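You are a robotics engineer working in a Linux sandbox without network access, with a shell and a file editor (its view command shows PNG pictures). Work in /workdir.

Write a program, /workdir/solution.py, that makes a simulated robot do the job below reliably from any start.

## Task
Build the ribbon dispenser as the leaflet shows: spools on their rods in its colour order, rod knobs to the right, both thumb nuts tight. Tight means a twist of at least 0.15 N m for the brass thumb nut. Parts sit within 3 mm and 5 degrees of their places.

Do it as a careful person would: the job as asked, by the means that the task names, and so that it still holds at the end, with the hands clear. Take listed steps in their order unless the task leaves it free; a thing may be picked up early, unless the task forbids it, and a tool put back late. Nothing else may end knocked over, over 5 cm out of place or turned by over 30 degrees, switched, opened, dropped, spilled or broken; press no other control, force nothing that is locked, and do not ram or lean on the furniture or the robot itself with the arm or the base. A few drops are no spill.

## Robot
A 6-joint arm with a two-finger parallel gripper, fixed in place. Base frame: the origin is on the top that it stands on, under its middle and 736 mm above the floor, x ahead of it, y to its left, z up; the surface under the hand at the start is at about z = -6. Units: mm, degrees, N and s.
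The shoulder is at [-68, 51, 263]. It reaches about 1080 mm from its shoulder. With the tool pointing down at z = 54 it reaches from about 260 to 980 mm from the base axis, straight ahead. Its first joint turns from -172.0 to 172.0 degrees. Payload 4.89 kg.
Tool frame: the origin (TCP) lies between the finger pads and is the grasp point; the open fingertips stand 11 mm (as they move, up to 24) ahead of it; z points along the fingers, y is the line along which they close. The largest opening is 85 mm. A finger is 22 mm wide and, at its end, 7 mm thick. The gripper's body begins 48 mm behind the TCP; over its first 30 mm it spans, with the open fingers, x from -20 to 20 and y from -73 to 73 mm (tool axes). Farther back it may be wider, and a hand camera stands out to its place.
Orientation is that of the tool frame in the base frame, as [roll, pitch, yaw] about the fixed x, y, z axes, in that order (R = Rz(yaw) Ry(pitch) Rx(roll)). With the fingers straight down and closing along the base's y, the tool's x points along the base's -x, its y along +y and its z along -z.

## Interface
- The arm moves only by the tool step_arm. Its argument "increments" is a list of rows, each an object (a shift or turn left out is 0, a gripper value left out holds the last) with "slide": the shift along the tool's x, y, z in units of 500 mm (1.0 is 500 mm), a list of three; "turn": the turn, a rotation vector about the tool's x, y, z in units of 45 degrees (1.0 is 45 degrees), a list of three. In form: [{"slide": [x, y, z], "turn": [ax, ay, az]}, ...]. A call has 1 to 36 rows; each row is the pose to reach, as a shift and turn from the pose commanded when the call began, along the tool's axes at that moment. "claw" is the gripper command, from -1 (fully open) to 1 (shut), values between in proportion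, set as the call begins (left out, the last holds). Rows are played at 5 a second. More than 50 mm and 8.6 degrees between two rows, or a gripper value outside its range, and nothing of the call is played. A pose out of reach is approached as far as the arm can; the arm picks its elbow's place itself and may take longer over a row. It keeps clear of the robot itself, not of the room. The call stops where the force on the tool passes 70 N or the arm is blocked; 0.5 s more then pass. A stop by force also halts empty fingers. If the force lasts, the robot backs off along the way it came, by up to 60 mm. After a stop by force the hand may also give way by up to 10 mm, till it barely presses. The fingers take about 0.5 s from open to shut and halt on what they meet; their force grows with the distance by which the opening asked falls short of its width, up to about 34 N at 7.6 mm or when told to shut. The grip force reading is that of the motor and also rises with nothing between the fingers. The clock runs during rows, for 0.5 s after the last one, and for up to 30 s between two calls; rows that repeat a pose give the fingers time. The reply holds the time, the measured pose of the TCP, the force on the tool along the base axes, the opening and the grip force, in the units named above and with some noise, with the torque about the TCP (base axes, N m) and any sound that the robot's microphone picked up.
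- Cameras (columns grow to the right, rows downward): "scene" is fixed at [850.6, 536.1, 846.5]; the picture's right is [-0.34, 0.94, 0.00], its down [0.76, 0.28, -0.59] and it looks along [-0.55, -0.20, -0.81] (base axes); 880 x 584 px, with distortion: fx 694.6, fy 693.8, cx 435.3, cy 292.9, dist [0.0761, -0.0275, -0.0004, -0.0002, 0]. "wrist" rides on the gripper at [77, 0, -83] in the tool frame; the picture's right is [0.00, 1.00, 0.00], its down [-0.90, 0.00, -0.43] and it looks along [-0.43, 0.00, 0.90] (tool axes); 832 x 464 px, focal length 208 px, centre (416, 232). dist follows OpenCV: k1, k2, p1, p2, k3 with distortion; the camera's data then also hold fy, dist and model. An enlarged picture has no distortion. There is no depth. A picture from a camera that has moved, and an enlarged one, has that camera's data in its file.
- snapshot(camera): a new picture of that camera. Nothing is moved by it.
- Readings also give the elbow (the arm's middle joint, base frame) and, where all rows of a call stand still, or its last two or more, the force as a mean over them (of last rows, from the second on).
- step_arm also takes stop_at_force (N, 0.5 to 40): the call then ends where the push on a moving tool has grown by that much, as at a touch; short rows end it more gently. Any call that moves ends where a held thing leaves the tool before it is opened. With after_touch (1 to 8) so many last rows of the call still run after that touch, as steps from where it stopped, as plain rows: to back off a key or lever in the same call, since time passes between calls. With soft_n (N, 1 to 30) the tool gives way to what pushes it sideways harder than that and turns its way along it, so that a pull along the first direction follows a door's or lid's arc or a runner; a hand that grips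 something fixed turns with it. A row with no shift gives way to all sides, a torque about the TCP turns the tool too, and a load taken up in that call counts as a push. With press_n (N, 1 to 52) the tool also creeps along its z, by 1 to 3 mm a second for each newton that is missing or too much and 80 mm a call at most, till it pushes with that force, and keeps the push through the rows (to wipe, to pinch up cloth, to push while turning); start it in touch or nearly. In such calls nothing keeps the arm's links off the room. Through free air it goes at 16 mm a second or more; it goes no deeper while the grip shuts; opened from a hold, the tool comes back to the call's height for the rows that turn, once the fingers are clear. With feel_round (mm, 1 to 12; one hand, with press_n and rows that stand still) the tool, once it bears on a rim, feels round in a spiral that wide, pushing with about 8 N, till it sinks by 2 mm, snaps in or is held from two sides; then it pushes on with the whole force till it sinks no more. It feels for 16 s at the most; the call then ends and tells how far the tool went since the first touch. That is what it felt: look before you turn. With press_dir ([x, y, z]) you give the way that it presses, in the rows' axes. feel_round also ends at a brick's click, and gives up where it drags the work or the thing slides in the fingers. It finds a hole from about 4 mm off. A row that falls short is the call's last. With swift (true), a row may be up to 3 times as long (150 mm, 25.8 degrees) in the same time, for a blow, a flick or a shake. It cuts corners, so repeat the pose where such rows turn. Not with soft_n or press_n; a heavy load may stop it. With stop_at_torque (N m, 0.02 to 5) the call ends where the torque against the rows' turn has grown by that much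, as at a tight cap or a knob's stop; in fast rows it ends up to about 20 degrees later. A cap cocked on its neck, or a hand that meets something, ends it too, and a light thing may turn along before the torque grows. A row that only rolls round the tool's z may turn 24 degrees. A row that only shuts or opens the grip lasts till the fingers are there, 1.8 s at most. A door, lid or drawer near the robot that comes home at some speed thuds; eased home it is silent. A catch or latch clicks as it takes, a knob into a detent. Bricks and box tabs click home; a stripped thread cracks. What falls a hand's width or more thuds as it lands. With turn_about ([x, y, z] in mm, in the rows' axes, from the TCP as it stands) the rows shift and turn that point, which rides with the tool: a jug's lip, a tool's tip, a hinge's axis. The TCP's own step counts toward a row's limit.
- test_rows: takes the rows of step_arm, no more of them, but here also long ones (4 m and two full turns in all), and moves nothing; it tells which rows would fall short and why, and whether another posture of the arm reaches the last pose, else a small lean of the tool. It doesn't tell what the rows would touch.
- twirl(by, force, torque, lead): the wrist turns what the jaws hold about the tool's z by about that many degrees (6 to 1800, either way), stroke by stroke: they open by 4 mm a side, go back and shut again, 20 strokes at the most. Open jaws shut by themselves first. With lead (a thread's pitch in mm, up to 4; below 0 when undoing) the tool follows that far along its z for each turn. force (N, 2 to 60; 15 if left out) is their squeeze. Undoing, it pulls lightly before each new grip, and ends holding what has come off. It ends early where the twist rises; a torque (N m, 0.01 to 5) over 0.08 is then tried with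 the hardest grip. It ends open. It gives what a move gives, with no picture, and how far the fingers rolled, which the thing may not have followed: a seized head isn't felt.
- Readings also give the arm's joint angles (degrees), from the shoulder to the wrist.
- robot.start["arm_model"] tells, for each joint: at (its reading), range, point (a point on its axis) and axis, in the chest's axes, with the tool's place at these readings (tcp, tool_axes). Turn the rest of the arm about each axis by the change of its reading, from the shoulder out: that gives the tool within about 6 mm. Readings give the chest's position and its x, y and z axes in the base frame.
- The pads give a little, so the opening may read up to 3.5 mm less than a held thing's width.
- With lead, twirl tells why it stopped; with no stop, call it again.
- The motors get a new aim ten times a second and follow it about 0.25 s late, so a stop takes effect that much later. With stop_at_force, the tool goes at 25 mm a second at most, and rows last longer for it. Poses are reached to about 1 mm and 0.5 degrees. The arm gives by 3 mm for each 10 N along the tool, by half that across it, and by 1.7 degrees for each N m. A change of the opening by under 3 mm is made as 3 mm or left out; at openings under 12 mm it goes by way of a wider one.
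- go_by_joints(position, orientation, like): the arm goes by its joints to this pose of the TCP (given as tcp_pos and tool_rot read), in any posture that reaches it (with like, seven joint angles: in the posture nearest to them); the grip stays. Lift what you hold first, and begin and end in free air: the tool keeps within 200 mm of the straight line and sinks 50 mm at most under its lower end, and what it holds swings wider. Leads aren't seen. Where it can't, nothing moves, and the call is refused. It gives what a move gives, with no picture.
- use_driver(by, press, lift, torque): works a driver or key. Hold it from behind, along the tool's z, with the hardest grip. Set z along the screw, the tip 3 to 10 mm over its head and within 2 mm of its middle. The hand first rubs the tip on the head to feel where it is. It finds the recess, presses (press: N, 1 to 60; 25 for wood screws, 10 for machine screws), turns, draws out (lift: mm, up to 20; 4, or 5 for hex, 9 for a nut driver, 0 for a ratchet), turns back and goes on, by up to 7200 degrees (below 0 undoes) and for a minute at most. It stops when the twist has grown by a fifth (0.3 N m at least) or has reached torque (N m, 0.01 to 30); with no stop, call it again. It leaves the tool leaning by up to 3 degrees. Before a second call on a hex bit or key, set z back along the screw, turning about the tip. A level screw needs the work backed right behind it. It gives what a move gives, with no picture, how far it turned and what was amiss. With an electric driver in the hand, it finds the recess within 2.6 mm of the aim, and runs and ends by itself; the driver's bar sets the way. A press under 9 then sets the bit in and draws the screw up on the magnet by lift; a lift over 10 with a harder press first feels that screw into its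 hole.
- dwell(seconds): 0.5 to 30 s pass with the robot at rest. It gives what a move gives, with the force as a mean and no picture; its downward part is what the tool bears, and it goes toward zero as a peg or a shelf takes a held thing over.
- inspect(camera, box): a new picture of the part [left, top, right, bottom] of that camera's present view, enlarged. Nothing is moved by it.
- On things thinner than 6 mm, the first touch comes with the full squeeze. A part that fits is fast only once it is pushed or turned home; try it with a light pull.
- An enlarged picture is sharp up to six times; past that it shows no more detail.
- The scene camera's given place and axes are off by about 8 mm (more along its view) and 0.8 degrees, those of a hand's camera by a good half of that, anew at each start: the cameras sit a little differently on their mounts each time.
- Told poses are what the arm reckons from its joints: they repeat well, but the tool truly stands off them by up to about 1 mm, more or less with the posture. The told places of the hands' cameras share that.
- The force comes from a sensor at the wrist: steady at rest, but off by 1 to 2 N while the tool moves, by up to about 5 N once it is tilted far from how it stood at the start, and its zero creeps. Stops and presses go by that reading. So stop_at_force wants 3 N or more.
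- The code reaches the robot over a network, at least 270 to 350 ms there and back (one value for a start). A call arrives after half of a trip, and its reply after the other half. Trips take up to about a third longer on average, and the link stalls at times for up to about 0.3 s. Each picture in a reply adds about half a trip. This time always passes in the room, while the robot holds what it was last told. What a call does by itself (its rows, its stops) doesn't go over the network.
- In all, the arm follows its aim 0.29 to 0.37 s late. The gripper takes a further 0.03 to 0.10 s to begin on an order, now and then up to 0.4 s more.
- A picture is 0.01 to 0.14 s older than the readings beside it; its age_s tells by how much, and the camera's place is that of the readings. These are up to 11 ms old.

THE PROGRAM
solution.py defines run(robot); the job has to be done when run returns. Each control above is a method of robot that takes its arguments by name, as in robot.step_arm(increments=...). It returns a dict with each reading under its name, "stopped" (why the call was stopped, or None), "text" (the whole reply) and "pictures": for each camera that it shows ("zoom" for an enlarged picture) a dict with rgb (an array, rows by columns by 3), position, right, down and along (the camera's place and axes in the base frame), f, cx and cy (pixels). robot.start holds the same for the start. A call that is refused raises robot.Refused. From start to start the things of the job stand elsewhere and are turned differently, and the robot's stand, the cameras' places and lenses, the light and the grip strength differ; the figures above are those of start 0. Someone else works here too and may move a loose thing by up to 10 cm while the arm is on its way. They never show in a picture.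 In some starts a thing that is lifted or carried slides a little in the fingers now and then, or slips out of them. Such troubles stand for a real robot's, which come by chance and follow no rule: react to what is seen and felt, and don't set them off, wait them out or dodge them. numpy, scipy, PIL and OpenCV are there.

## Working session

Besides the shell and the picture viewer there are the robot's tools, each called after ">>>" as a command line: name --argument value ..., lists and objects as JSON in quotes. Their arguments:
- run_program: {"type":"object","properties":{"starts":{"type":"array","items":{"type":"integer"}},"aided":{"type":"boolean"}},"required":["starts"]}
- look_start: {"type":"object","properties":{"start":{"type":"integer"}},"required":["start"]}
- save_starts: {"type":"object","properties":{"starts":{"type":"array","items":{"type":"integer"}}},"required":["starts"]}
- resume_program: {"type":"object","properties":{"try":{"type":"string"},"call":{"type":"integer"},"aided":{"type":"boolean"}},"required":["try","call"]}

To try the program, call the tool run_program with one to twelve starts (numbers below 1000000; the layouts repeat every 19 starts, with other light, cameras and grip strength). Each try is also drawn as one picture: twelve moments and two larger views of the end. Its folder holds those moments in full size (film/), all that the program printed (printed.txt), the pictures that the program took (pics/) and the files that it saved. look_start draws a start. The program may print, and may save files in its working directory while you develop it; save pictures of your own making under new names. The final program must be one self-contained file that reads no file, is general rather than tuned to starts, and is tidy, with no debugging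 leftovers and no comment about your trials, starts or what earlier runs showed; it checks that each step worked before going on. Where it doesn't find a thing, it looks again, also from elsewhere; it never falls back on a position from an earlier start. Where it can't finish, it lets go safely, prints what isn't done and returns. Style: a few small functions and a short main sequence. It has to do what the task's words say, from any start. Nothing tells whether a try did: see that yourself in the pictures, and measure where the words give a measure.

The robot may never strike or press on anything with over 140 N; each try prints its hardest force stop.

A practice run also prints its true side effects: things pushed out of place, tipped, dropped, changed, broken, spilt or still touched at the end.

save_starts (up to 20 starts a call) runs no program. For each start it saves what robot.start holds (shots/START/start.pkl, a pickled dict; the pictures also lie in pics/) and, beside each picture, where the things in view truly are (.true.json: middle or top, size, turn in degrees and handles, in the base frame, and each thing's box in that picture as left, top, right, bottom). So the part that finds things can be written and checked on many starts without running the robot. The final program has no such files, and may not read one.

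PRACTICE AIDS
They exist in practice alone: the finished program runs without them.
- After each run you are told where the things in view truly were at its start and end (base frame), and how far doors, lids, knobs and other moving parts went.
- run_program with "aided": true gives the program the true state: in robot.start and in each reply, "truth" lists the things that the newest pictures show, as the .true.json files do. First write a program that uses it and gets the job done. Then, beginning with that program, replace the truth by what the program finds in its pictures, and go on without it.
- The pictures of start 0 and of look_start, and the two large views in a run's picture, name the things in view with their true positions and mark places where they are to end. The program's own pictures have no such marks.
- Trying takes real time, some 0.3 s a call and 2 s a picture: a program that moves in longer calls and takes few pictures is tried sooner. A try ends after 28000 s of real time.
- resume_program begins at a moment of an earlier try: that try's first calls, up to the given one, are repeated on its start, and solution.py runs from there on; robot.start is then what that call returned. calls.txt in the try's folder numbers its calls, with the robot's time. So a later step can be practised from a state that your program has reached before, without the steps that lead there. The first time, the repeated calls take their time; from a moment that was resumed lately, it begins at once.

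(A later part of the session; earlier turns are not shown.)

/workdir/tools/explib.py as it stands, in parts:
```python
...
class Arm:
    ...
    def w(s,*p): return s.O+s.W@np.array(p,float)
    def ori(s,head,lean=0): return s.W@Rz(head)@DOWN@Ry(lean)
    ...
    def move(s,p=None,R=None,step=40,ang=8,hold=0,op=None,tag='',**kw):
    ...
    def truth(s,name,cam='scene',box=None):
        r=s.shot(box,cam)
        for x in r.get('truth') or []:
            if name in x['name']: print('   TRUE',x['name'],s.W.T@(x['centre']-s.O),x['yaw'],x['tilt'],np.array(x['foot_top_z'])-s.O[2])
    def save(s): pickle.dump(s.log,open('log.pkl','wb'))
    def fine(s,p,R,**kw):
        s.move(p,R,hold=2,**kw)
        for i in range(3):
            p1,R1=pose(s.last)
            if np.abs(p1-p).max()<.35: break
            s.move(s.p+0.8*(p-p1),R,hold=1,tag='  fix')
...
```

View /tmp/a.png

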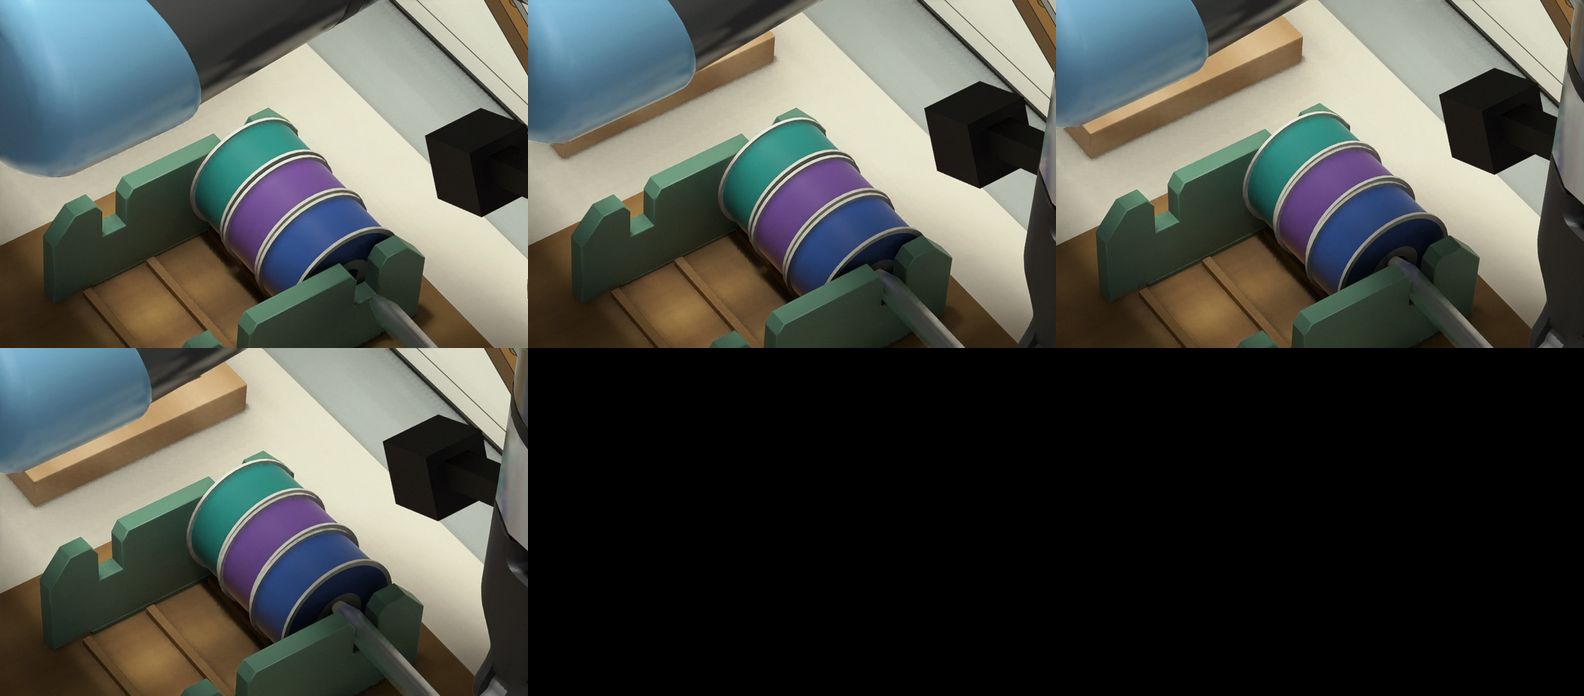

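```bash
cd /workdir && ls && ls runs tools && cat tools/explib.py && cat solution.py | tail -60 && cat tools/vis0.py && cat tools/pr.sh tools/mont.py
```

```text
pics
runs
shots
solution.py
start0
tools
runs:
002_start1
003_start1
004_start1
005_start1
006_start1
007_start1
008_start1

tools:
explib.py
mont.py
pr.sh
vis0.py
import numpy as np, time, pickle
from scipy.spatial.transform import Rotation as Rot
np.set_printoptions(suppress=True,precision=2)
def pose(r):
    return np.array(r['tcp_pos'],float), Rot.from_euler('xyz',r['tool_rot'],degrees=True).as_matrix()
def Rz(a): return Rot.from_euler('z',a,degrees=True).as_matrix()
def Ry(a): return Rot.from_euler('y',a,degrees=True).as_matrix()
DOWN=np.diag([1.,-1,-1])
class Arm:
    def __init__(s,robot):
        s.r=robot; s.last=robot.start; s.p,s.R=pose(s.last); s.log=[]
        s.O=np.array([269.8,469.0,4.2]); s.W=Rz(48.0)
    def w(s,*p): return s.O+s.W@np.array(p,float)
    def ori(s,head,lean=0): return s.W@Rz(head)@DOWN@Ry(lean)
    def rep(s,tag=''):
        p1,R1=pose(s.last); r=s.last
        extra=[l for l in r['text'].split('\n') if l.split(':')[0] not in ('time','tcp_pos','tool_rot','ft_force','ft_torque','opening','finger_force','joint angles','elbow','chest position','chest axes',"joints allow a turn about the tool's z of")]
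        print(tag,'at',s.W.T@(p1-s.O),'err',s.W.T@(p1-s.p),s.W.T@np.degrees(Rot.from_matrix(R1@s.R.T).as_rotvec()),'F',s.W.T@r['ft_force'],'T',s.W.T@r['ft_torque'],'op',r['opening'],r['finger_force'],bool(r["stopped"]),"t",r['time'],extra)
    def move(s,p=None,R=None,step=40,ang=8,hold=0,op=None,tag='',**kw):
        p0,R0=s.p,s.R
        if p is None: p=p0
        if R is None: R=R0
        if op is not None: kw['claw']=1-2*op/85
        d=R0.T@(np.array(p)-p0); rv=np.degrees(Rot.from_matrix(R0.T@R).as_rotvec())
        n=int(max(1,np.ceil(np.linalg.norm(d)/step),np.ceil(np.linalg.norm(rv)/ang)))
        rows=[{'slide':list(d*k/n/500),'turn':list(rv*k/n/45)} for k in list(range(1,n+1))+[n]*hold]
        s.last=s.r.step_arm(increments=rows,**kw)
        s.p,s.R=np.array(p),R
        s.rep(tag+f' n{n}+{hold}')
        assert 'out of reach' not in s.last['text']
        if s.last['stopped'] or 'press_n' in kw or 'soft_n' in kw: s.p,s.R=pose(s.last)
        return s.last
    def shot(s,box=None,cam='wrist'):
        r=s.r.snapshot(camera=cam) if box is None else s.r.inspect(camera=cam,box=box)
        p=dict(list(r['pictures'].values())[0]); p['pose']=pose(s.last); p['truth']=r.get('truth'); s.log.append(p)
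        print('shot',len(s.log)-1); return r
    def truth(s,name,cam='scene',box=None):
        r=s.shot(box,cam)
        for x in r.get('truth') or []:
            if name in x['name']: print('   TRUE',x['name'],s.W.T@(x['centre']-s.O),x['yaw'],x['tilt'],np.array(x['foot_top_z'])-s.O[2])
    def save(s): pickle.dump(s.log,open('log.pkl','wb'))
    def fine(s,p,R,**kw):
        s.move(p,R,hold=2,**kw)
        for i in range(3):
            p1,R1=pose(s.last)
            if np.abs(p1-p).max()<.35: break
            s.move(s.p+0.8*(p-p1),R,hold=1,tag='  fix')
def tip(o): return np.sqrt(57.15**2-(o/2-6)**2)-33
def Rx(a): return Rot.from_euler('x',a,degrees=True).as_matrix()
def spool(a,xy,X,Y,head=90,spot=(-180,-150),lean=0):
    B=[250,200,600,430]
    R=a.ori(head,45); off=np.array([-11,0,tip(52)])
    c=a.w(*xy,3); p=c-R@off
    a.move(p+[0,0,90],R,op=72); a.move(p+[0,0,30]); a.move(p,hold=1,step=10)
    a.move(op=0,hold=1,tag='close')
    a.move(p+[0,0,70])
    inh=R.T@(a.w(*xy,11)-p); R2=a.ori(90,-45)
    p2=a.w(*spot,26)-R2@inh
    a.move(p2+[0,0,50],R2); a.truth('ribbon',box=B)
    a.move(p2+[0,0,6]);a.move(p2-[0,0,4],step=1,stop_at_force=4,tag='stand')
    a.move(op=66,hold=1)
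    a.move(a.p+[0,0,45])
    R3=a.ori(90,0)@Rx(lean); off=np.array([0,0,tip(52)-5])
    p3=a.w(spot[0],spot[1]-2.3,26)-R3@off
    a.move(p3+[0,0,45],R3,hold=1); a.fine(p3,R3,step=15); a.move(op=0,hold=1,tag='close')
    a.move(p3+[0,0,90])
    R4=a.ori(180,0)@Rx(lean); p4=a.w(X,Y,48)-R4@off
    a.move(p4+[0,0,70],R4); a.fine(p4+[0,0,56],R4)
    a.move(p4-[0,0,4],step=2.5,stop_at_force=4,tag='place'); a.shot([370,230,570,390],'scene')
    a.move(op=57,hold=1); a.move(a.p-R4[:,2]*60,step=10); a.truth('ribbon',box=[370,230,570,390])
        if R is None: R=R0
        if op is not None: kw['claw']=1-2*op/85
        d=R0.T@(np.array(p)-p0); rv=np.degrees(Rot.from_matrix(R0.T@R).as_rotvec())
        n=int(max(1,np.ceil(np.linalg.norm(d)/step),np.ceil(np.linalg.norm(rv)/ang)))
        rows=[{'slide':list(d*k/n/500),'turn':list(rv*k/n/45)} for k in list(range(1,n+1))+[n]*hold]
        s.last=s.r.step_arm(increments=rows,**kw)
        s.p,s.R=np.array(p),R
        s.rep(tag+f' n{n}+{hold}')
        assert 'out of reach' not in s.last['text']
        if s.last['stopped'] or 'press_n' in kw or 'soft_n' in kw: s.p,s.R=pose(s.last)
        return s.last
    def shot(s,box=None,cam='wrist'):
        r=s.r.snapshot(camera=cam) if box is None else s.r.inspect(camera=cam,box=box)
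        p=dict(list(r['pictures'].values())[0]); p['pose']=pose(s.last); p['truth']=r.get('truth'); s.log.append(p)
        print('shot',len(s.log)-1); return r
    def truth(s,name,cam='scene',box=None):
        r=s.shot(box,cam)
        for x in r.get('truth') or []:
            if name in x['name']: print('   TRUE',x['name'],s.W.T@(x['centre']-s.O),x['yaw'],x['tilt'],np.array(x['foot_top_z'])-s.O[2])
    def save(s): pickle.dump(s.log,open('log.pkl','wb'))
    def fine(s,p,R,**kw):
        s.move(p,R,hold=2,**kw)
        for i in range(3):
            p1,R1=pose(s.last)
            if np.abs(p1-p).max()<.35: break
            s.move(s.p+0.8*(p-p1),R,hold=1,tag='  fix')
def tip(o): return np.sqrt(57.15**2-(o/2-6)**2)-33
def Rx(a): return Rot.from_euler('x',a,degrees=True).as_matrix()
def spool(a,xy,X,Y,head=90,spot=(-180,-150),lean=0):
    B=[250,200,600,430]
    R=a.ori(head,45); off=np.array([-11,0,tip(52)])
    c=a.w(*xy,3); p=c-R@off
    a.move(p+[0,0,90],R,op=72); a.move(p+[0,0,30]); a.move(p,hold=1,step=10)
    a.move(op=0,hold=1,tag='close')
    a.move(p+[0,0,70])
    inh=R.T@(a.w(*xy,11)-p); R2=a.ori(90,-45)
    p2=a.w(*spot,26)-R2@inh
    a.move(p2+[0,0,50],R2); a.truth('ribbon',box=B)
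    a.move(p2+[0,0,6]);a.move(p2-[0,0,4],step=1,stop_at_force=4,tag='stand')
    a.move(op=66,hold=1)
    a.move(a.p+[0,0,45])
    R3=a.ori(90,0)@Rx(lean); off=np.array([0,0,tip(52)-5])
    p3=a.w(spot[0],spot[1]-2.3,26)-R3@off
    a.move(p3+[0,0,45],R3,hold=1); a.fine(p3,R3,step=15); a.move(op=0,hold=1,tag='close')
    a.move(p3+[0,0,90])
    R4=a.ori(180,0)@Rx(lean); p4=a.w(X,Y,48)-R4@off
    a.move(p4+[0,0,70],R4); a.fine(p4+[0,0,56],R4)
    a.move(p4-[0,0,4],step=2.5,stop_at_force=4,tag='place'); a.shot([370,230,570,390],'scene')
    a.move(op=57,hold=1); a.move(a.p-R4[:,2]*60,step=10); a.truth('ribbon',box=[370,230,570,390])
def run(robot):
    a=Arm(robot); R=a.ori(180); B=[420,230,560,330]
    def at(x,z=53.3): return a.w(x+124.2,46.7,z+14.8)
    a.move(at(50),R,hold=2,step=10); a.truth('rod',box=B)
    for x in (40,36,34,32,29,26,20,14,11,8,5,0,-10,-14,-18,-25,-35,-40,-50,-65.5):
        r=a.move(at(x),R,step=2,stop_at_force=5,tag=f'x={x}')
        if x in (34,26,8,-18,-65.5) or r['stopped']: a.truth(' ',box=B)
        if r['stopped']: break
    else:
        a.move(at(-62),R,step=2); a.move(op=30,hold=1); a.move(a.p+[0,0,50]); a.truth(' ',box=[380,230,630,430])
    a.save()
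import numpy as np, cv2, pickle
from scipy.spatial.transform import Rotation as Rot
from scipy.optimize import least_squares
GAM=1.0
def Rz(a): return Rot.from_euler('z',a,degrees=True).as_matrix()
def cam(v,cal):
    R=np.column_stack([v['right'],v['down'],v['along']]); 
    u,_,vt=np.linalg.svd(R); R=u@vt
    return v['position']+R@cal[:3], R@Rot.from_rotvec(np.radians(cal[3:6])).as_matrix()
def proj(v,P,cal):
    c,R=cam(v,cal); q=(P-c)@R
    f=v['f']*(1+(cal[6]/100 if len(cal)>6 else 0))
    return np.stack([v['cx']+f*q[...,0]/q[...,2],v['cy']+f*q[...,1]/q[...,2]],-1)-0.5
def circle(c,r,n=40):
    a=np.linspace(0,2*np.pi,n,endpoint=False)
    return np.c_[c[0]+r*np.cos(a),c[1]+r*np.sin(a),0*a+c[2],-np.sin(a),np.cos(a),0*a]
def line(a,b,n=20):
    a=np.array(a,float);b=np.array(b,float); t=(np.arange(n)+.5)/n
    return np.c_[a+np.outer(t,b-a),np.tile((b-a)/np.linalg.norm(b-a),(n,1))]
def place(m,p,R): return np.c_[m[:,:3]@R.T+p,m[:,3:]@R.T]
def search(v,m,cal,mm):
    if 'img' not in v: v['img']=cv2.GaussianBlur((v['rgb'].astype(np.float32)/128)**GAM,(0,0),0.8)
    u=proj(v,m[:,:3],cal); t=proj(v,m[:,:3]+0.1*m[:,3:],cal)-u; t/=np.linalg.norm(t,axis=1)[:,None]; n=np.c_[-t[:,1],t[:,0]]
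    c,R=cam(v,cal); dep=(m[:,:3]-c)@R[:,2]; sc=v['f']/np.abs(dep)
    s=np.linspace(-1,1,41)[None]*np.maximum(mm*sc,2)[:,None]
    g=(u[:,None]+s[...,None]*n[:,None]).astype(np.float32)
    def at(g): g=g.astype(np.float32); return cv2.remap(v['img'],g[...,0],g[...,1],cv2.INTER_CUBIC,borderMode=cv2.BORDER_REPLICATE)
    d=np.linalg.norm(at(g+n[:,None]*.7)-at(g-n[:,None]*.7),axis=2)
    k=d.argmax(1); i=np.arange(len(m)); h,w=v['rgb'].shape[:2]
    ok=(dep>20)&(u[:,0]>5)&(u[:,0]<w-5)&(u[:,1]>5)&(u[:,1]<h-5)&(k>0)&(k<40)&(d[i,k]>0.08)
    return g[i,k],n,ok,sc
def fit(model,x0,views,steps,verbose=True):
    x=np.array(x0,float)
    for mm in steps:
        cal,m=model(x); S=[search(v,m,cal,mm) for v in views]
        def res(x):
            cal,m=model(x)
            return np.concatenate([(((proj(v,m[:,:3],cal)-g)*n).sum(1)/sc)[ok] for v,(g,n,ok,sc) in zip(views,S)])
        r=least_squares(res,x,loss='cauchy',f_scale=mm/6); x=r.x
        if verbose: print(mm,len(r.fun),np.median(np.abs(r.fun)))
    return x
def ortho(v,cal,O,ex,ey,xr,yr,s):
    X,Y=np.meshgrid(np.arange(xr[0],xr[1],1/s),np.arange(yr[1],yr[0],-1/s))
    u=proj(v,O+X[...,None]*ex+Y[...,None]*ey,cal).astype(np.float32)
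    im=cv2.remap(v['rgb'],u[...,0],u[...,1],cv2.INTER_CUBIC)
    ov=im.copy()
    for x in range(int(np.ceil(xr[0]/10))*10,xr[1],10):
        cv2.line(ov,(int((x-xr[0])*s),0),(int((x-xr[0])*s),9999),(0,255,255),1); cv2.putText(im,str(x),(int((x-xr[0])*s)+2,12),0,0.4,(255,0,0))
    for y in range(int(np.ceil(yr[0]/10))*10,yr[1],10):
        cv2.line(ov,(0,int((yr[1]-y)*s)),(9999,int((yr[1]-y)*s)),(0,255,255),1); cv2.putText(im,str(y),(2,int((yr[1]-y)*s)-2),0,0.4,(255,0,0))
    return cv2.addWeighted(im,0.75,ov,0.25,0)
#!/bin/bash
cd /workdir; d=${1:-$(ls -d runs/* | tail -1)}; echo $d; cat $d/printed.txt | sed 's/ T \[[^]]*\]//; s/the force on the tool changed by as much as was asked; the commanded pose now lies on the row.s line, as far along as the tool got//; s/.mean force: [^]]*].//' | grep -v -e ^shot -e '  fix'; ls $d/pics/*.png | xargs -n1 basename | tr '\n' ' '
import sys
from PIL import Image
out=sys.argv[1]; cols=int(sys.argv[2]); fs=sys.argv[3:]
sc=1.0
if fs[0].replace('.','').isdigit(): sc=float(fs[0]); fs=fs[1:]
ims=[Image.open(f).convert('RGB') for f in fs]
ims=[i.resize((int(i.width*sc),int(i.height*sc)),Image.LANCZOS) for i in ims]
w=max(i.width for i in ims); h=max(i.height for i in ims)
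W=Image.new('RGB',(w*cols,h*((len(ims)+cols-1)//cols)))
for j,i in enumerate(ims): W.paste(i,((j%cols)*w,(j//cols)*h))
W.save(out)
```

View /workdir/start0/pics/000_scene.png

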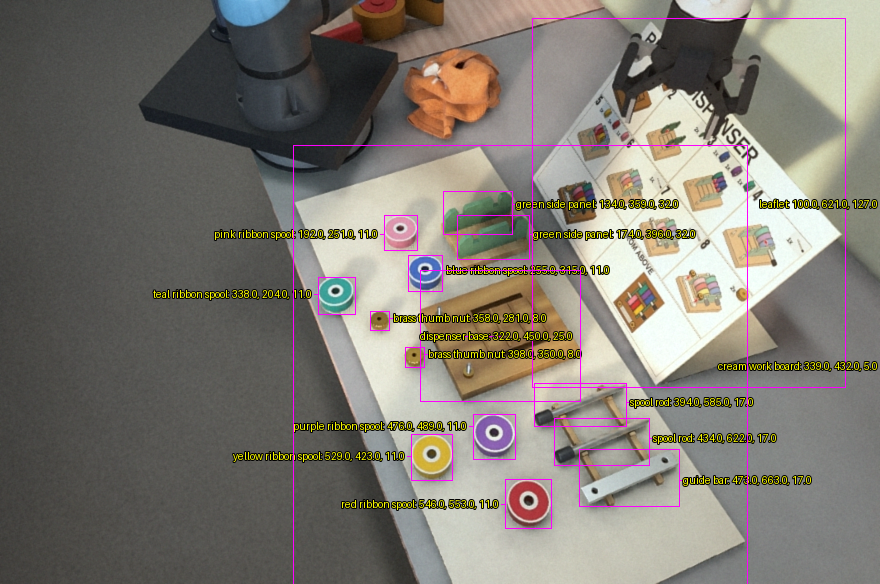

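```bash
cd /workdir && tools/pr.sh runs/008_start1; ls runs/008_start1/pics; python3 tools/mont.py /tmp/m.png 2 0.8 $(ls runs/008_start1/pics/*.png | tail -4)
```

```text
runs/008_start1
 n4+2 at [173.89  47.04  67.7 ] err [-0.31  0.34 -0.4 ] [0.2 0.1 0.3] F [ 0.65  0.18 -0.5 ] op 16.8 37.7 False t 314.2 []
   TRUE spool rod [116.6   46.85  52.8 ] -42.0 89 [41.8 62.8]
   TRUE spool rod [198.95  51.03  16.8 ] -132.0 90 [ 6.8 26.8]
x=40 n5+0 at [164.29  46.34  67.6 ] err [ 0.09 -0.36 -0.5 ] [0.2 0.1 0.3] F [1.29 0.22 0.  ] op 16.8 38.1 False t 317.0 []
x=36 n3+0 at [160.82  46.31  68.3 ] err [ 0.62 -0.39  0.2 ] [0.2 0.  0.2] F [ 0.68 -0.6  -0.3 ] op 16.8 37.9 False t 318.5 []
x=34 n1+0 at [158.79  46.63  67.9 ] err [ 0.59 -0.07 -0.2 ] [0.2 0.  0.3] F [ 1.31 -0.71 -0.3 ] op 16.8 38.2 False t 319.7 []
   TRUE green side panel [-40.75  16.86  37.8 ] 48.0 0 [ 7.8 66.8]
   TRUE green side panel [39.97 16.88 37.8 ] 48.0 0 [ 7.8 66.8]
   TRUE spool rod [100.99  46.26  52.8 ] -42.0 89 [41.8 62.8]
   TRUE spool rod [198.95  51.03  16.8 ] -132.0 90 [ 6.8 26.8]
   TRUE pink ribbon spool [-230.27  -59.59   10.8 ] 48.0 0 [-0.2 21.8]
   TRUE red ribbon spool [234.88 -74.05  10.8 ] 48.0 0 [-0.2 21.8]
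   TRUE yellow ribbon spool [ 134.78 -160.15   10.8 ] 48.0 0 [-0.2 21.8]
   TRUE teal ribbon spool [-25.67  47.94  47.8 ] 138.0 90 [12.8 82.8]
   TRUE purple ribbon spool [-0.92 47.35 47.8 ] 138.0 90 [19.8 75.8]
   TRUE blue ribbon spool [21.01 46.91 47.8 ] 138.0 90 [21.8 72.8]
   TRUE guide bar [254.4   55.21  16.8 ] 138.0 0 [11.8 20.8]
   TRUE brass thumb nut [ -71.04 -155.74    7.8 ] -66.0 0 [-0.2 14.8]
   TRUE brass thumb nut [  61.11 -133.63    7.8 ] -107.0 0 [-0.2 14.8]
   TRUE dispenser base [ 0.13 -0.15 24.8 ] 48.0 0 [-0.2 49.8]
   TRUE cream work board [ -0.46 -24.9    4.8 ] 48.0 0 [-6.2 15.8]
x=32 n2+0 at [156.16  46.41  67.9 ] err [-0.04 -0.29 -0.2 ] [0.2 0.  0.2] F [0.59 0.39 0.1 ] op 16.8 37.7 False t 321.7 []
x=29 n2+0 at [153.9   46.53  67.8 ] err [ 0.7  -0.17 -0.3 ] [0.2 0.1 0.2] F [ 1.53 -0.51 -0.1 ] op 16.8 37.8 False t 323.1 []
x=26 n2+0 at [151.56  46.58  68.6 ] err [ 1.36 -0.12  0.5 ] [0.2 0.  0.3] F [ 4.16 -0.29  0.9 ] op 16.8 38.2 False t 324.6 []
   TRUE green side panel [-42.16  16.94  37.8 ] 48.0 4 [ 7.8 67.8]
   TRUE green side panel [39.97 16.88 37.8 ] 48.0 0 [ 7.8 66.8]
   TRUE spool rod [93.93 46.63 52.8 ] -42.0 89 [42.8 63.8]
   TRUE spool rod [198.95  51.03  16.8 ] -132.0 90 [ 6.8 26.8]
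   TRUE pink ribbon spool [-230.27  -59.59   10.8 ] 48.0 0 [-0.2 21.8]
   TRUE red ribbon spool [234.88 -74.05  10.8 ] 48.0 0 [-0.2 21.8]
   TRUE yellow ribbon spool [ 134.78 -160.15   10.8 ] 48.0 0 [-0.2 21.8]
   TRUE teal ribbon spool [-27.75  48.75  48.8 ] 145.0 94 [12.8 83.8]
   TRUE purple ribbon spool [-5.82 48.31 48.8 ] 138.0 94 [20.8 76.8]
   TRUE blue ribbon spool [16.77 47.13 48.8 ] 138.0 94 [22.8 74.8]
   TRUE guide bar [254.4   55.21  16.8 ] 138.0 0 [11.8 20.8]
   TRUE brass thumb nut [ -71.04 -155.74    7.8 ] -66.0 0 [-0.2 14.8]
   TRUE brass thumb nut [  61.11 -133.63    7.8 ] -107.0 0 [-0.2 14.8]
   TRUE dispenser base [ 0.13 -0.15 24.8 ] 48.0 0 [-0.2 49.8]
   TRUE cream work board [ -0.46 -24.9    4.8 ] 48.0 0 [-6.2 15.8]
x=20 n3+0 at [151.22  46.81  69.1 ] err [7.02 0.11 1.  ] [ 0.2 -0.1  0.3] F [ 2.04 -0.32 -0.2 ] op 16.8 37.2 True t 326.6 ["stopped in row 3: "]
   TRUE green side panel [-42.16  16.94  37.8 ] 48.0 4 [ 7.8 67.8]
   TRUE green side panel [39.97 16.88 37.8 ] 48.0 0 [ 7.8 66.8]
   TRUE spool rod [93.93 46.63 54.8 ] -42.0 89 [42.8 65.8]
   TRUE spool rod [198.95  51.03  16.8 ] -132.0 90 [ 6.8 26.8]
   TRUE pink ribbon spool [-230.27  -59.59   10.8 ] 48.0 0 [-0.2 21.8]
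   TRUE red ribbon spool [234.88 -74.05  10.8 ] 48.0 0 [-0.2 21.8]
   TRUE yellow ribbon spool [ 134.78 -160.15   10.8 ] 48.0 0 [-0.2 21.8]
   TRUE teal ribbon spool [-28.49  48.08  48.8 ] 145.0 94 [12.8 84.8]
   TRUE purple ribbon spool [-5.82 48.31 48.8 ] 138.0 94 [20.8 76.8]
   TRUE blue ribbon spool [16.03 46.46 48.8 ] 138.0 94 [22.8 74.8]
   TRUE guide bar [254.4   55.21  16.8 ] 138.0 0 [11.8 20.8]
   TRUE brass thumb nut [ -71.04 -155.74    7.8 ] -66.0 0 [-0.2 14.8]
   TRUE brass thumb nut [  61.11 -133.63    7.8 ] -107.0 0 [-0.2 14.8]
   TRUE dispenser base [-0.54  0.59 24.8 ] 48.0 0 [-0.2 49.8]
   TRUE cream work board [ -0.46 -24.9    4.8 ] 48.0 0 [-6.2 15.8]
237_zoom.png 242_zoom.png 246_zoom.png 248_zoom.png 237_zoom.json
237_zoom.png
242_zoom.json
242_zoom.png
246_zoom.json
246_zoom.png
248_zoom.json
248_zoom.png
```

View /tmp/m.png

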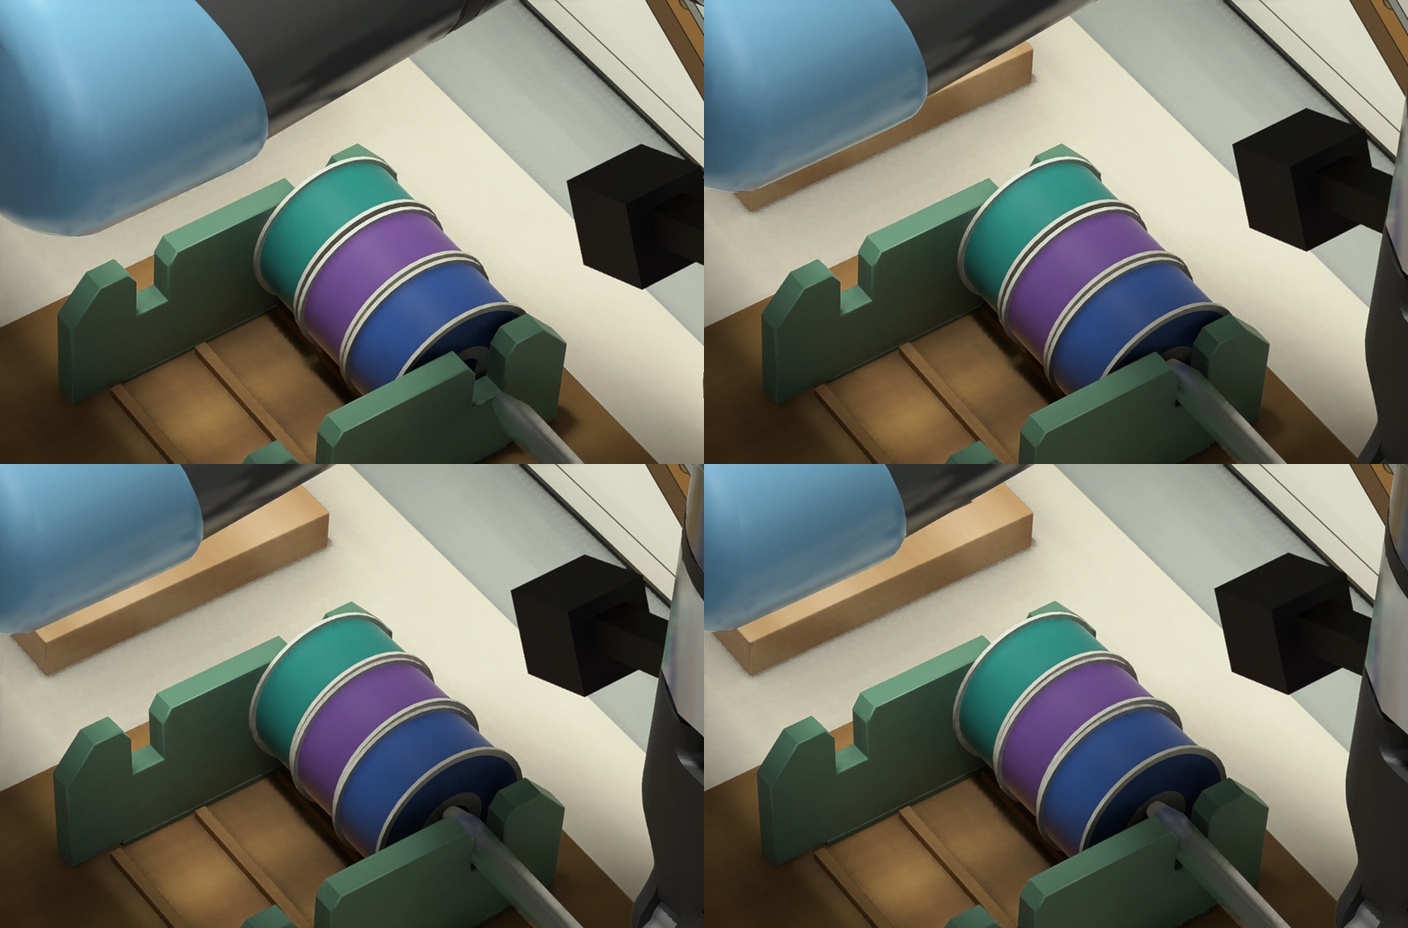

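```bash
cd /workdir && cat tools/explib.py > solution.py && cat >> solution.py <<'E'
def run(robot):
    a=Arm(robot); R=a.ori(180); B=[400,250,560,356]
    def at(x,z=53.3,y=-13): return a.w(x+124.2,y,z+14.8)
    a.move(at(50,90),R); a.move(at(-62,90),R); a.fine(at(-62,70),R)
    a.move(at(-62,40),R,step=1,stop_at_force=4,tag='touch'); a.truth('rod',box=B)
    a.move(op=30,hold=1); a.move(a.p+[0,0,50]); a.truth('rod',box=B)
    a.save()
E
```

```text
(no output)
```

>>> resume_program --try "runs/007_start1" --call 195 --aided true

```text
start 1: the program ran to its end; ended at 330 s after 11 calls; force stops 0; side effects: none; picture: runs/009_start1/film.png
truly, at the start (base frame, mm): green side panel middle [91.0, 360.0, 36.0], turned 48.0 degrees; green side panel middle [128.0, 401.0, 36.0], turned 48.0 degrees; spool rod middle [328.0, 610.0, 21.0], turned -132.0 degrees; spool rod middle [365.0, 651.0, 21.0], turned -132.0 degrees; pink ribbon spool middle [160.0, 258.0, 15.0], turned 48.0 degrees; red ribbon spool middle [482.0, 594.0, 15.0], turned 48.0 degrees; yellow ribbon spool middle [479.0, 462.0, 15.0], turned 48.0 degrees; teal ribbon spool middle [249.0, 246.0, 15.0], turned -18.0 degrees; purple ribbon spool middle [419.0, 523.0, 15.0], turned 48.0 degrees; blue ribbon spool middle [217.0, 328.0, 15.0], turned 48.0 degrees; guide bar middle [399.0, 695.0, 21.0], turned 138.0 degrees; brass thumb nut middle [338.0, 312.0, 12.0], turned -66.0 degrees; brass thumb nut middle [410.0, 425.0, 12.0], turned -107.0 degrees; dispenser base middle [269.0, 469.0, 29.0], turned 48.0 degrees; cream work board middle [288.0, 452.0, 9.0], turned 48.0 degrees
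truly, at the end (base frame, mm): green side panel middle [230.0, 450.0, 42.0], turned 48.0 degrees; green side panel middle [284.0, 511.0, 42.0], turned 48.0 degrees; spool rod middle [282.0, 464.0, 57.0], turned -42.0 degrees; spool rod middle [365.0, 651.0, 21.0], turned -132.0 degrees; pink ribbon spool middle [160.0, 258.0, 15.0], turned 48.0 degrees; red ribbon spool middle [482.0, 594.0, 15.0], turned 48.0 degrees; yellow ribbon spool middle [479.0, 462.0, 15.0], turned 48.0 degrees; teal ribbon spool middle [217.0, 482.0, 52.0], turned 138.0 degrees; purple ribbon spool middle [234.0, 500.0, 52.0], turned 138.0 degrees; blue ribbon spool middle [249.0, 516.0, 52.0], turned 138.0 degrees; guide bar middle [399.0, 695.0, 21.0], turned 138.0 degrees; brass thumb nut middle [338.0, 312.0, 12.0], turned -66.0 degrees; brass thumb nut middle [410.0, 425.0, 12.0], turned -107.0 degrees; dispenser base middle [270.0, 469.0, 29.0], turned 48.0 degrees; cream work board middle [288.0, 452.0, 9.0], turned 48.0 degrees; leaflet middle [100.0, 713.0, 131.0], turned 47.0 degrees
 n2+0 at [174.54 -13.47 104.8 ] err [ 0.34 -0.47  0.  ] [ 0.3 -0.  -0.1] F [ 0.48 -0.38  0.  ] T [0.05 0.08 0.01] op 16.8 37.6 False t 313.4 []
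 n3+0 at [ 62.31 -13.46 104.6 ] err [ 0.11 -0.46 -0.2 ] [ 0.3 -0.  -0.1] F [ 0.86  0.24 -0.7 ] T [-0.02  0.11  0.  ] op 16.8 37.8 False t 315.1 []
 n1+2 at [ 62.61 -13.19  84.4 ] err [ 0.41 -0.19 -0.4 ] [ 0.3 -0.  -0.1] F [ 0.35 -0.09  0.1 ] T [0.03 0.06 0.  ] op 16.8 37.9 False t 316.6 ['mean force: [0.37, 0.31, -0.29]']
  fix n1+1 at [ 62.61 -13.19  84.5 ] err [ 0.74 -0.35 -0.62] [ 0.3 -0.  -0.1] F [ 0.5   0.04 -0.1 ] T [-0.01  0.07  0.  ] op 16.8 37.9 False t 318.1 []
  fix n1+1 at [ 61.99 -12.81  85.2 ] err [ 0.45 -0.12 -0.16] [ 0.3 -0.  -0.1] F [ 1.04 -0.41 -0.6 ] T [0.06 0.14 0.01] op 16.8 37.1 False t 319.5 []
  fix n1+1 at [ 61.99 -12.81  85.2 ] err [0.29 0.03 0.16] [ 0.3 -0.  -0.1] F [ 1.54 -0.36 -0.1 ] T [0.06 0.22 0.  ] op 16.8 38.1 False t 320.9 []
touch n31+0 at [ 62.7  -12.84  68.6 ] err [ 0.5   0.16 13.8 ] [ 0.3 -0.  -0.1] F [ 0.85 -0.04  0.7 ] T [-0.02  0.09  0.01] op 16.8 37.6 True t 325.7 ["stopped in row 20: the force on the tool changed by as much as was asked; the commanded pose now lies on the row's line, as far along as the tool got"]
shot 0
   TRUE spool rod [  4.45 -12.41  53.8 ] -42.0 89 [42.8 63.8]
   TRUE spool rod [198.95  51.03  16.8 ] -132.0 90 [ 6.8 26.8]
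 n1+1 at [ 62.63 -12.77  68.6 ] err [-0.07  0.07  0.  ] [0. 0. 0.] F [ 0.63 -0.1   0.3 ] T [0.03 0.1  0.  ] op 30.4 0.0 False t 327.9 ['mean force: [0.44, 0.6, 0.38]']
 n2+0 at [ 62.69 -12.99 118.8 ] err [-0.01 -0.14  0.2 ] [0. 0. 0.] F [ 0.13 -0.15  0.2 ] T [ 0.02  0.03 -0.02] op 30.4 0.1 False t 329.3 []
shot 1
   TRUE spool rod [  4.45 -12.41  52.8 ] -42.0 90 [42.8 62.8]
   TRUE spool rod [198.95  51.03  16.8 ] -132.0 90 [ 6.8 26.8]
```

```bash
cd /workdir && tools/pr.sh; d=$(ls -d runs/* | tail -1); python3 tools/mont.py /tmp/m.png 2 0.8 $(ls $d/pics/*.png | tail -4)
```

```text
runs/009_start1
 n2+0 at [174.54 -13.47 104.8 ] err [ 0.34 -0.47  0.  ] [ 0.3 -0.  -0.1] F [ 0.48 -0.38  0.  ] op 16.8 37.6 False t 313.4 []
 n3+0 at [ 62.31 -13.46 104.6 ] err [ 0.11 -0.46 -0.2 ] [ 0.3 -0.  -0.1] F [ 0.86  0.24 -0.7 ] op 16.8 37.8 False t 315.1 []
 n1+2 at [ 62.61 -13.19  84.4 ] err [ 0.41 -0.19 -0.4 ] [ 0.3 -0.  -0.1] F [ 0.35 -0.09  0.1 ] op 16.8 37.9 False t 316.6 []
touch n31+0 at [ 62.7  -12.84  68.6 ] err [ 0.5   0.16 13.8 ] [ 0.3 -0.  -0.1] F [ 0.85 -0.04  0.7 ] op 16.8 37.6 True t 325.7 ["stopped in row 20: "]
   TRUE spool rod [  4.45 -12.41  53.8 ] -42.0 89 [42.8 63.8]
   TRUE spool rod [198.95  51.03  16.8 ] -132.0 90 [ 6.8 26.8]
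 n1+1 at [ 62.63 -12.77  68.6 ] err [-0.07  0.07  0.  ] [0. 0. 0.] F [ 0.63 -0.1   0.3 ] op 30.4 0.0 False t 327.9 []
 n2+0 at [ 62.69 -12.99 118.8 ] err [-0.01 -0.14  0.2 ] [0. 0. 0.] F [ 0.13 -0.15  0.2 ] op 30.4 0.1 False t 329.3 []
   TRUE spool rod [  4.45 -12.41  52.8 ] -42.0 90 [42.8 62.8]
   TRUE spool rod [198.95  51.03  16.8 ] -132.0 90 [ 6.8 26.8]
245_zoom.png 248_zoom.png 
```

View /tmp/m.png

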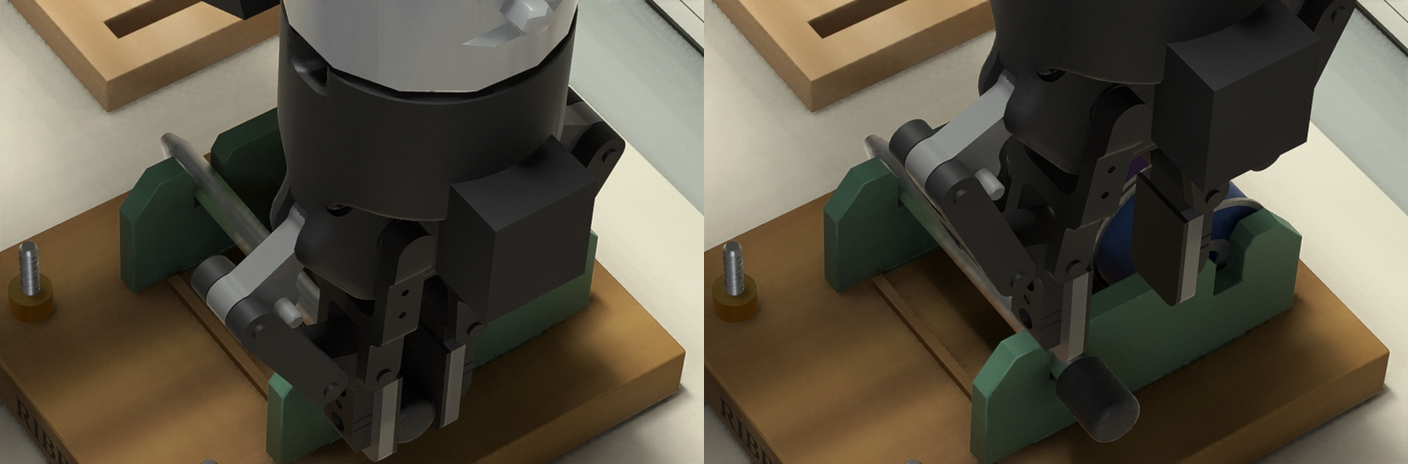

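```bash
cd /workdir && cat tools/explib.py > solution.py && cat >> solution.py <<'E'
def run(robot):
    a=Arm(robot); B=[420,230,560,330]
    def at(x,z,th):
        R=a.ori(180,-th); return a.w(x,46.8,z)-R@[124.2,0,14.8],R
    a.move(*at(40,75,15),hold=2,step=10); a.move(*at(40,51,15),hold=2,step=5); a.truth('rod',box=B)
    for w in ((32,50.8,15),(27,50.6,15),(22,51,8),(12,50,7),(4,50.2,5),(-12,49.9,3.7),(-19,50.1,3),(-30,53.8,0),(-42,53.8,0),(-65,53.8,0),(-62,53.5,0)):
        r=a.move(*at(*w),step=2,stop_at_force=6,tag=f'{w}')
        a.truth(' ',box=B)
        if r['stopped']: break
    else:
        a.move(op=30,hold=1); a.move(a.p+[0,0,50]); a.truth(' ',box=B)
    a.save()
E
sed -i "s/if name in x\['name'\]: print/if name in x['name'] and np.abs((s.W.T@(x['centre']-s.O))[:2]).max()<130 and 'board' not in x['name']: print/" solution.py tools/explib.py
```

```text
(no output)
```

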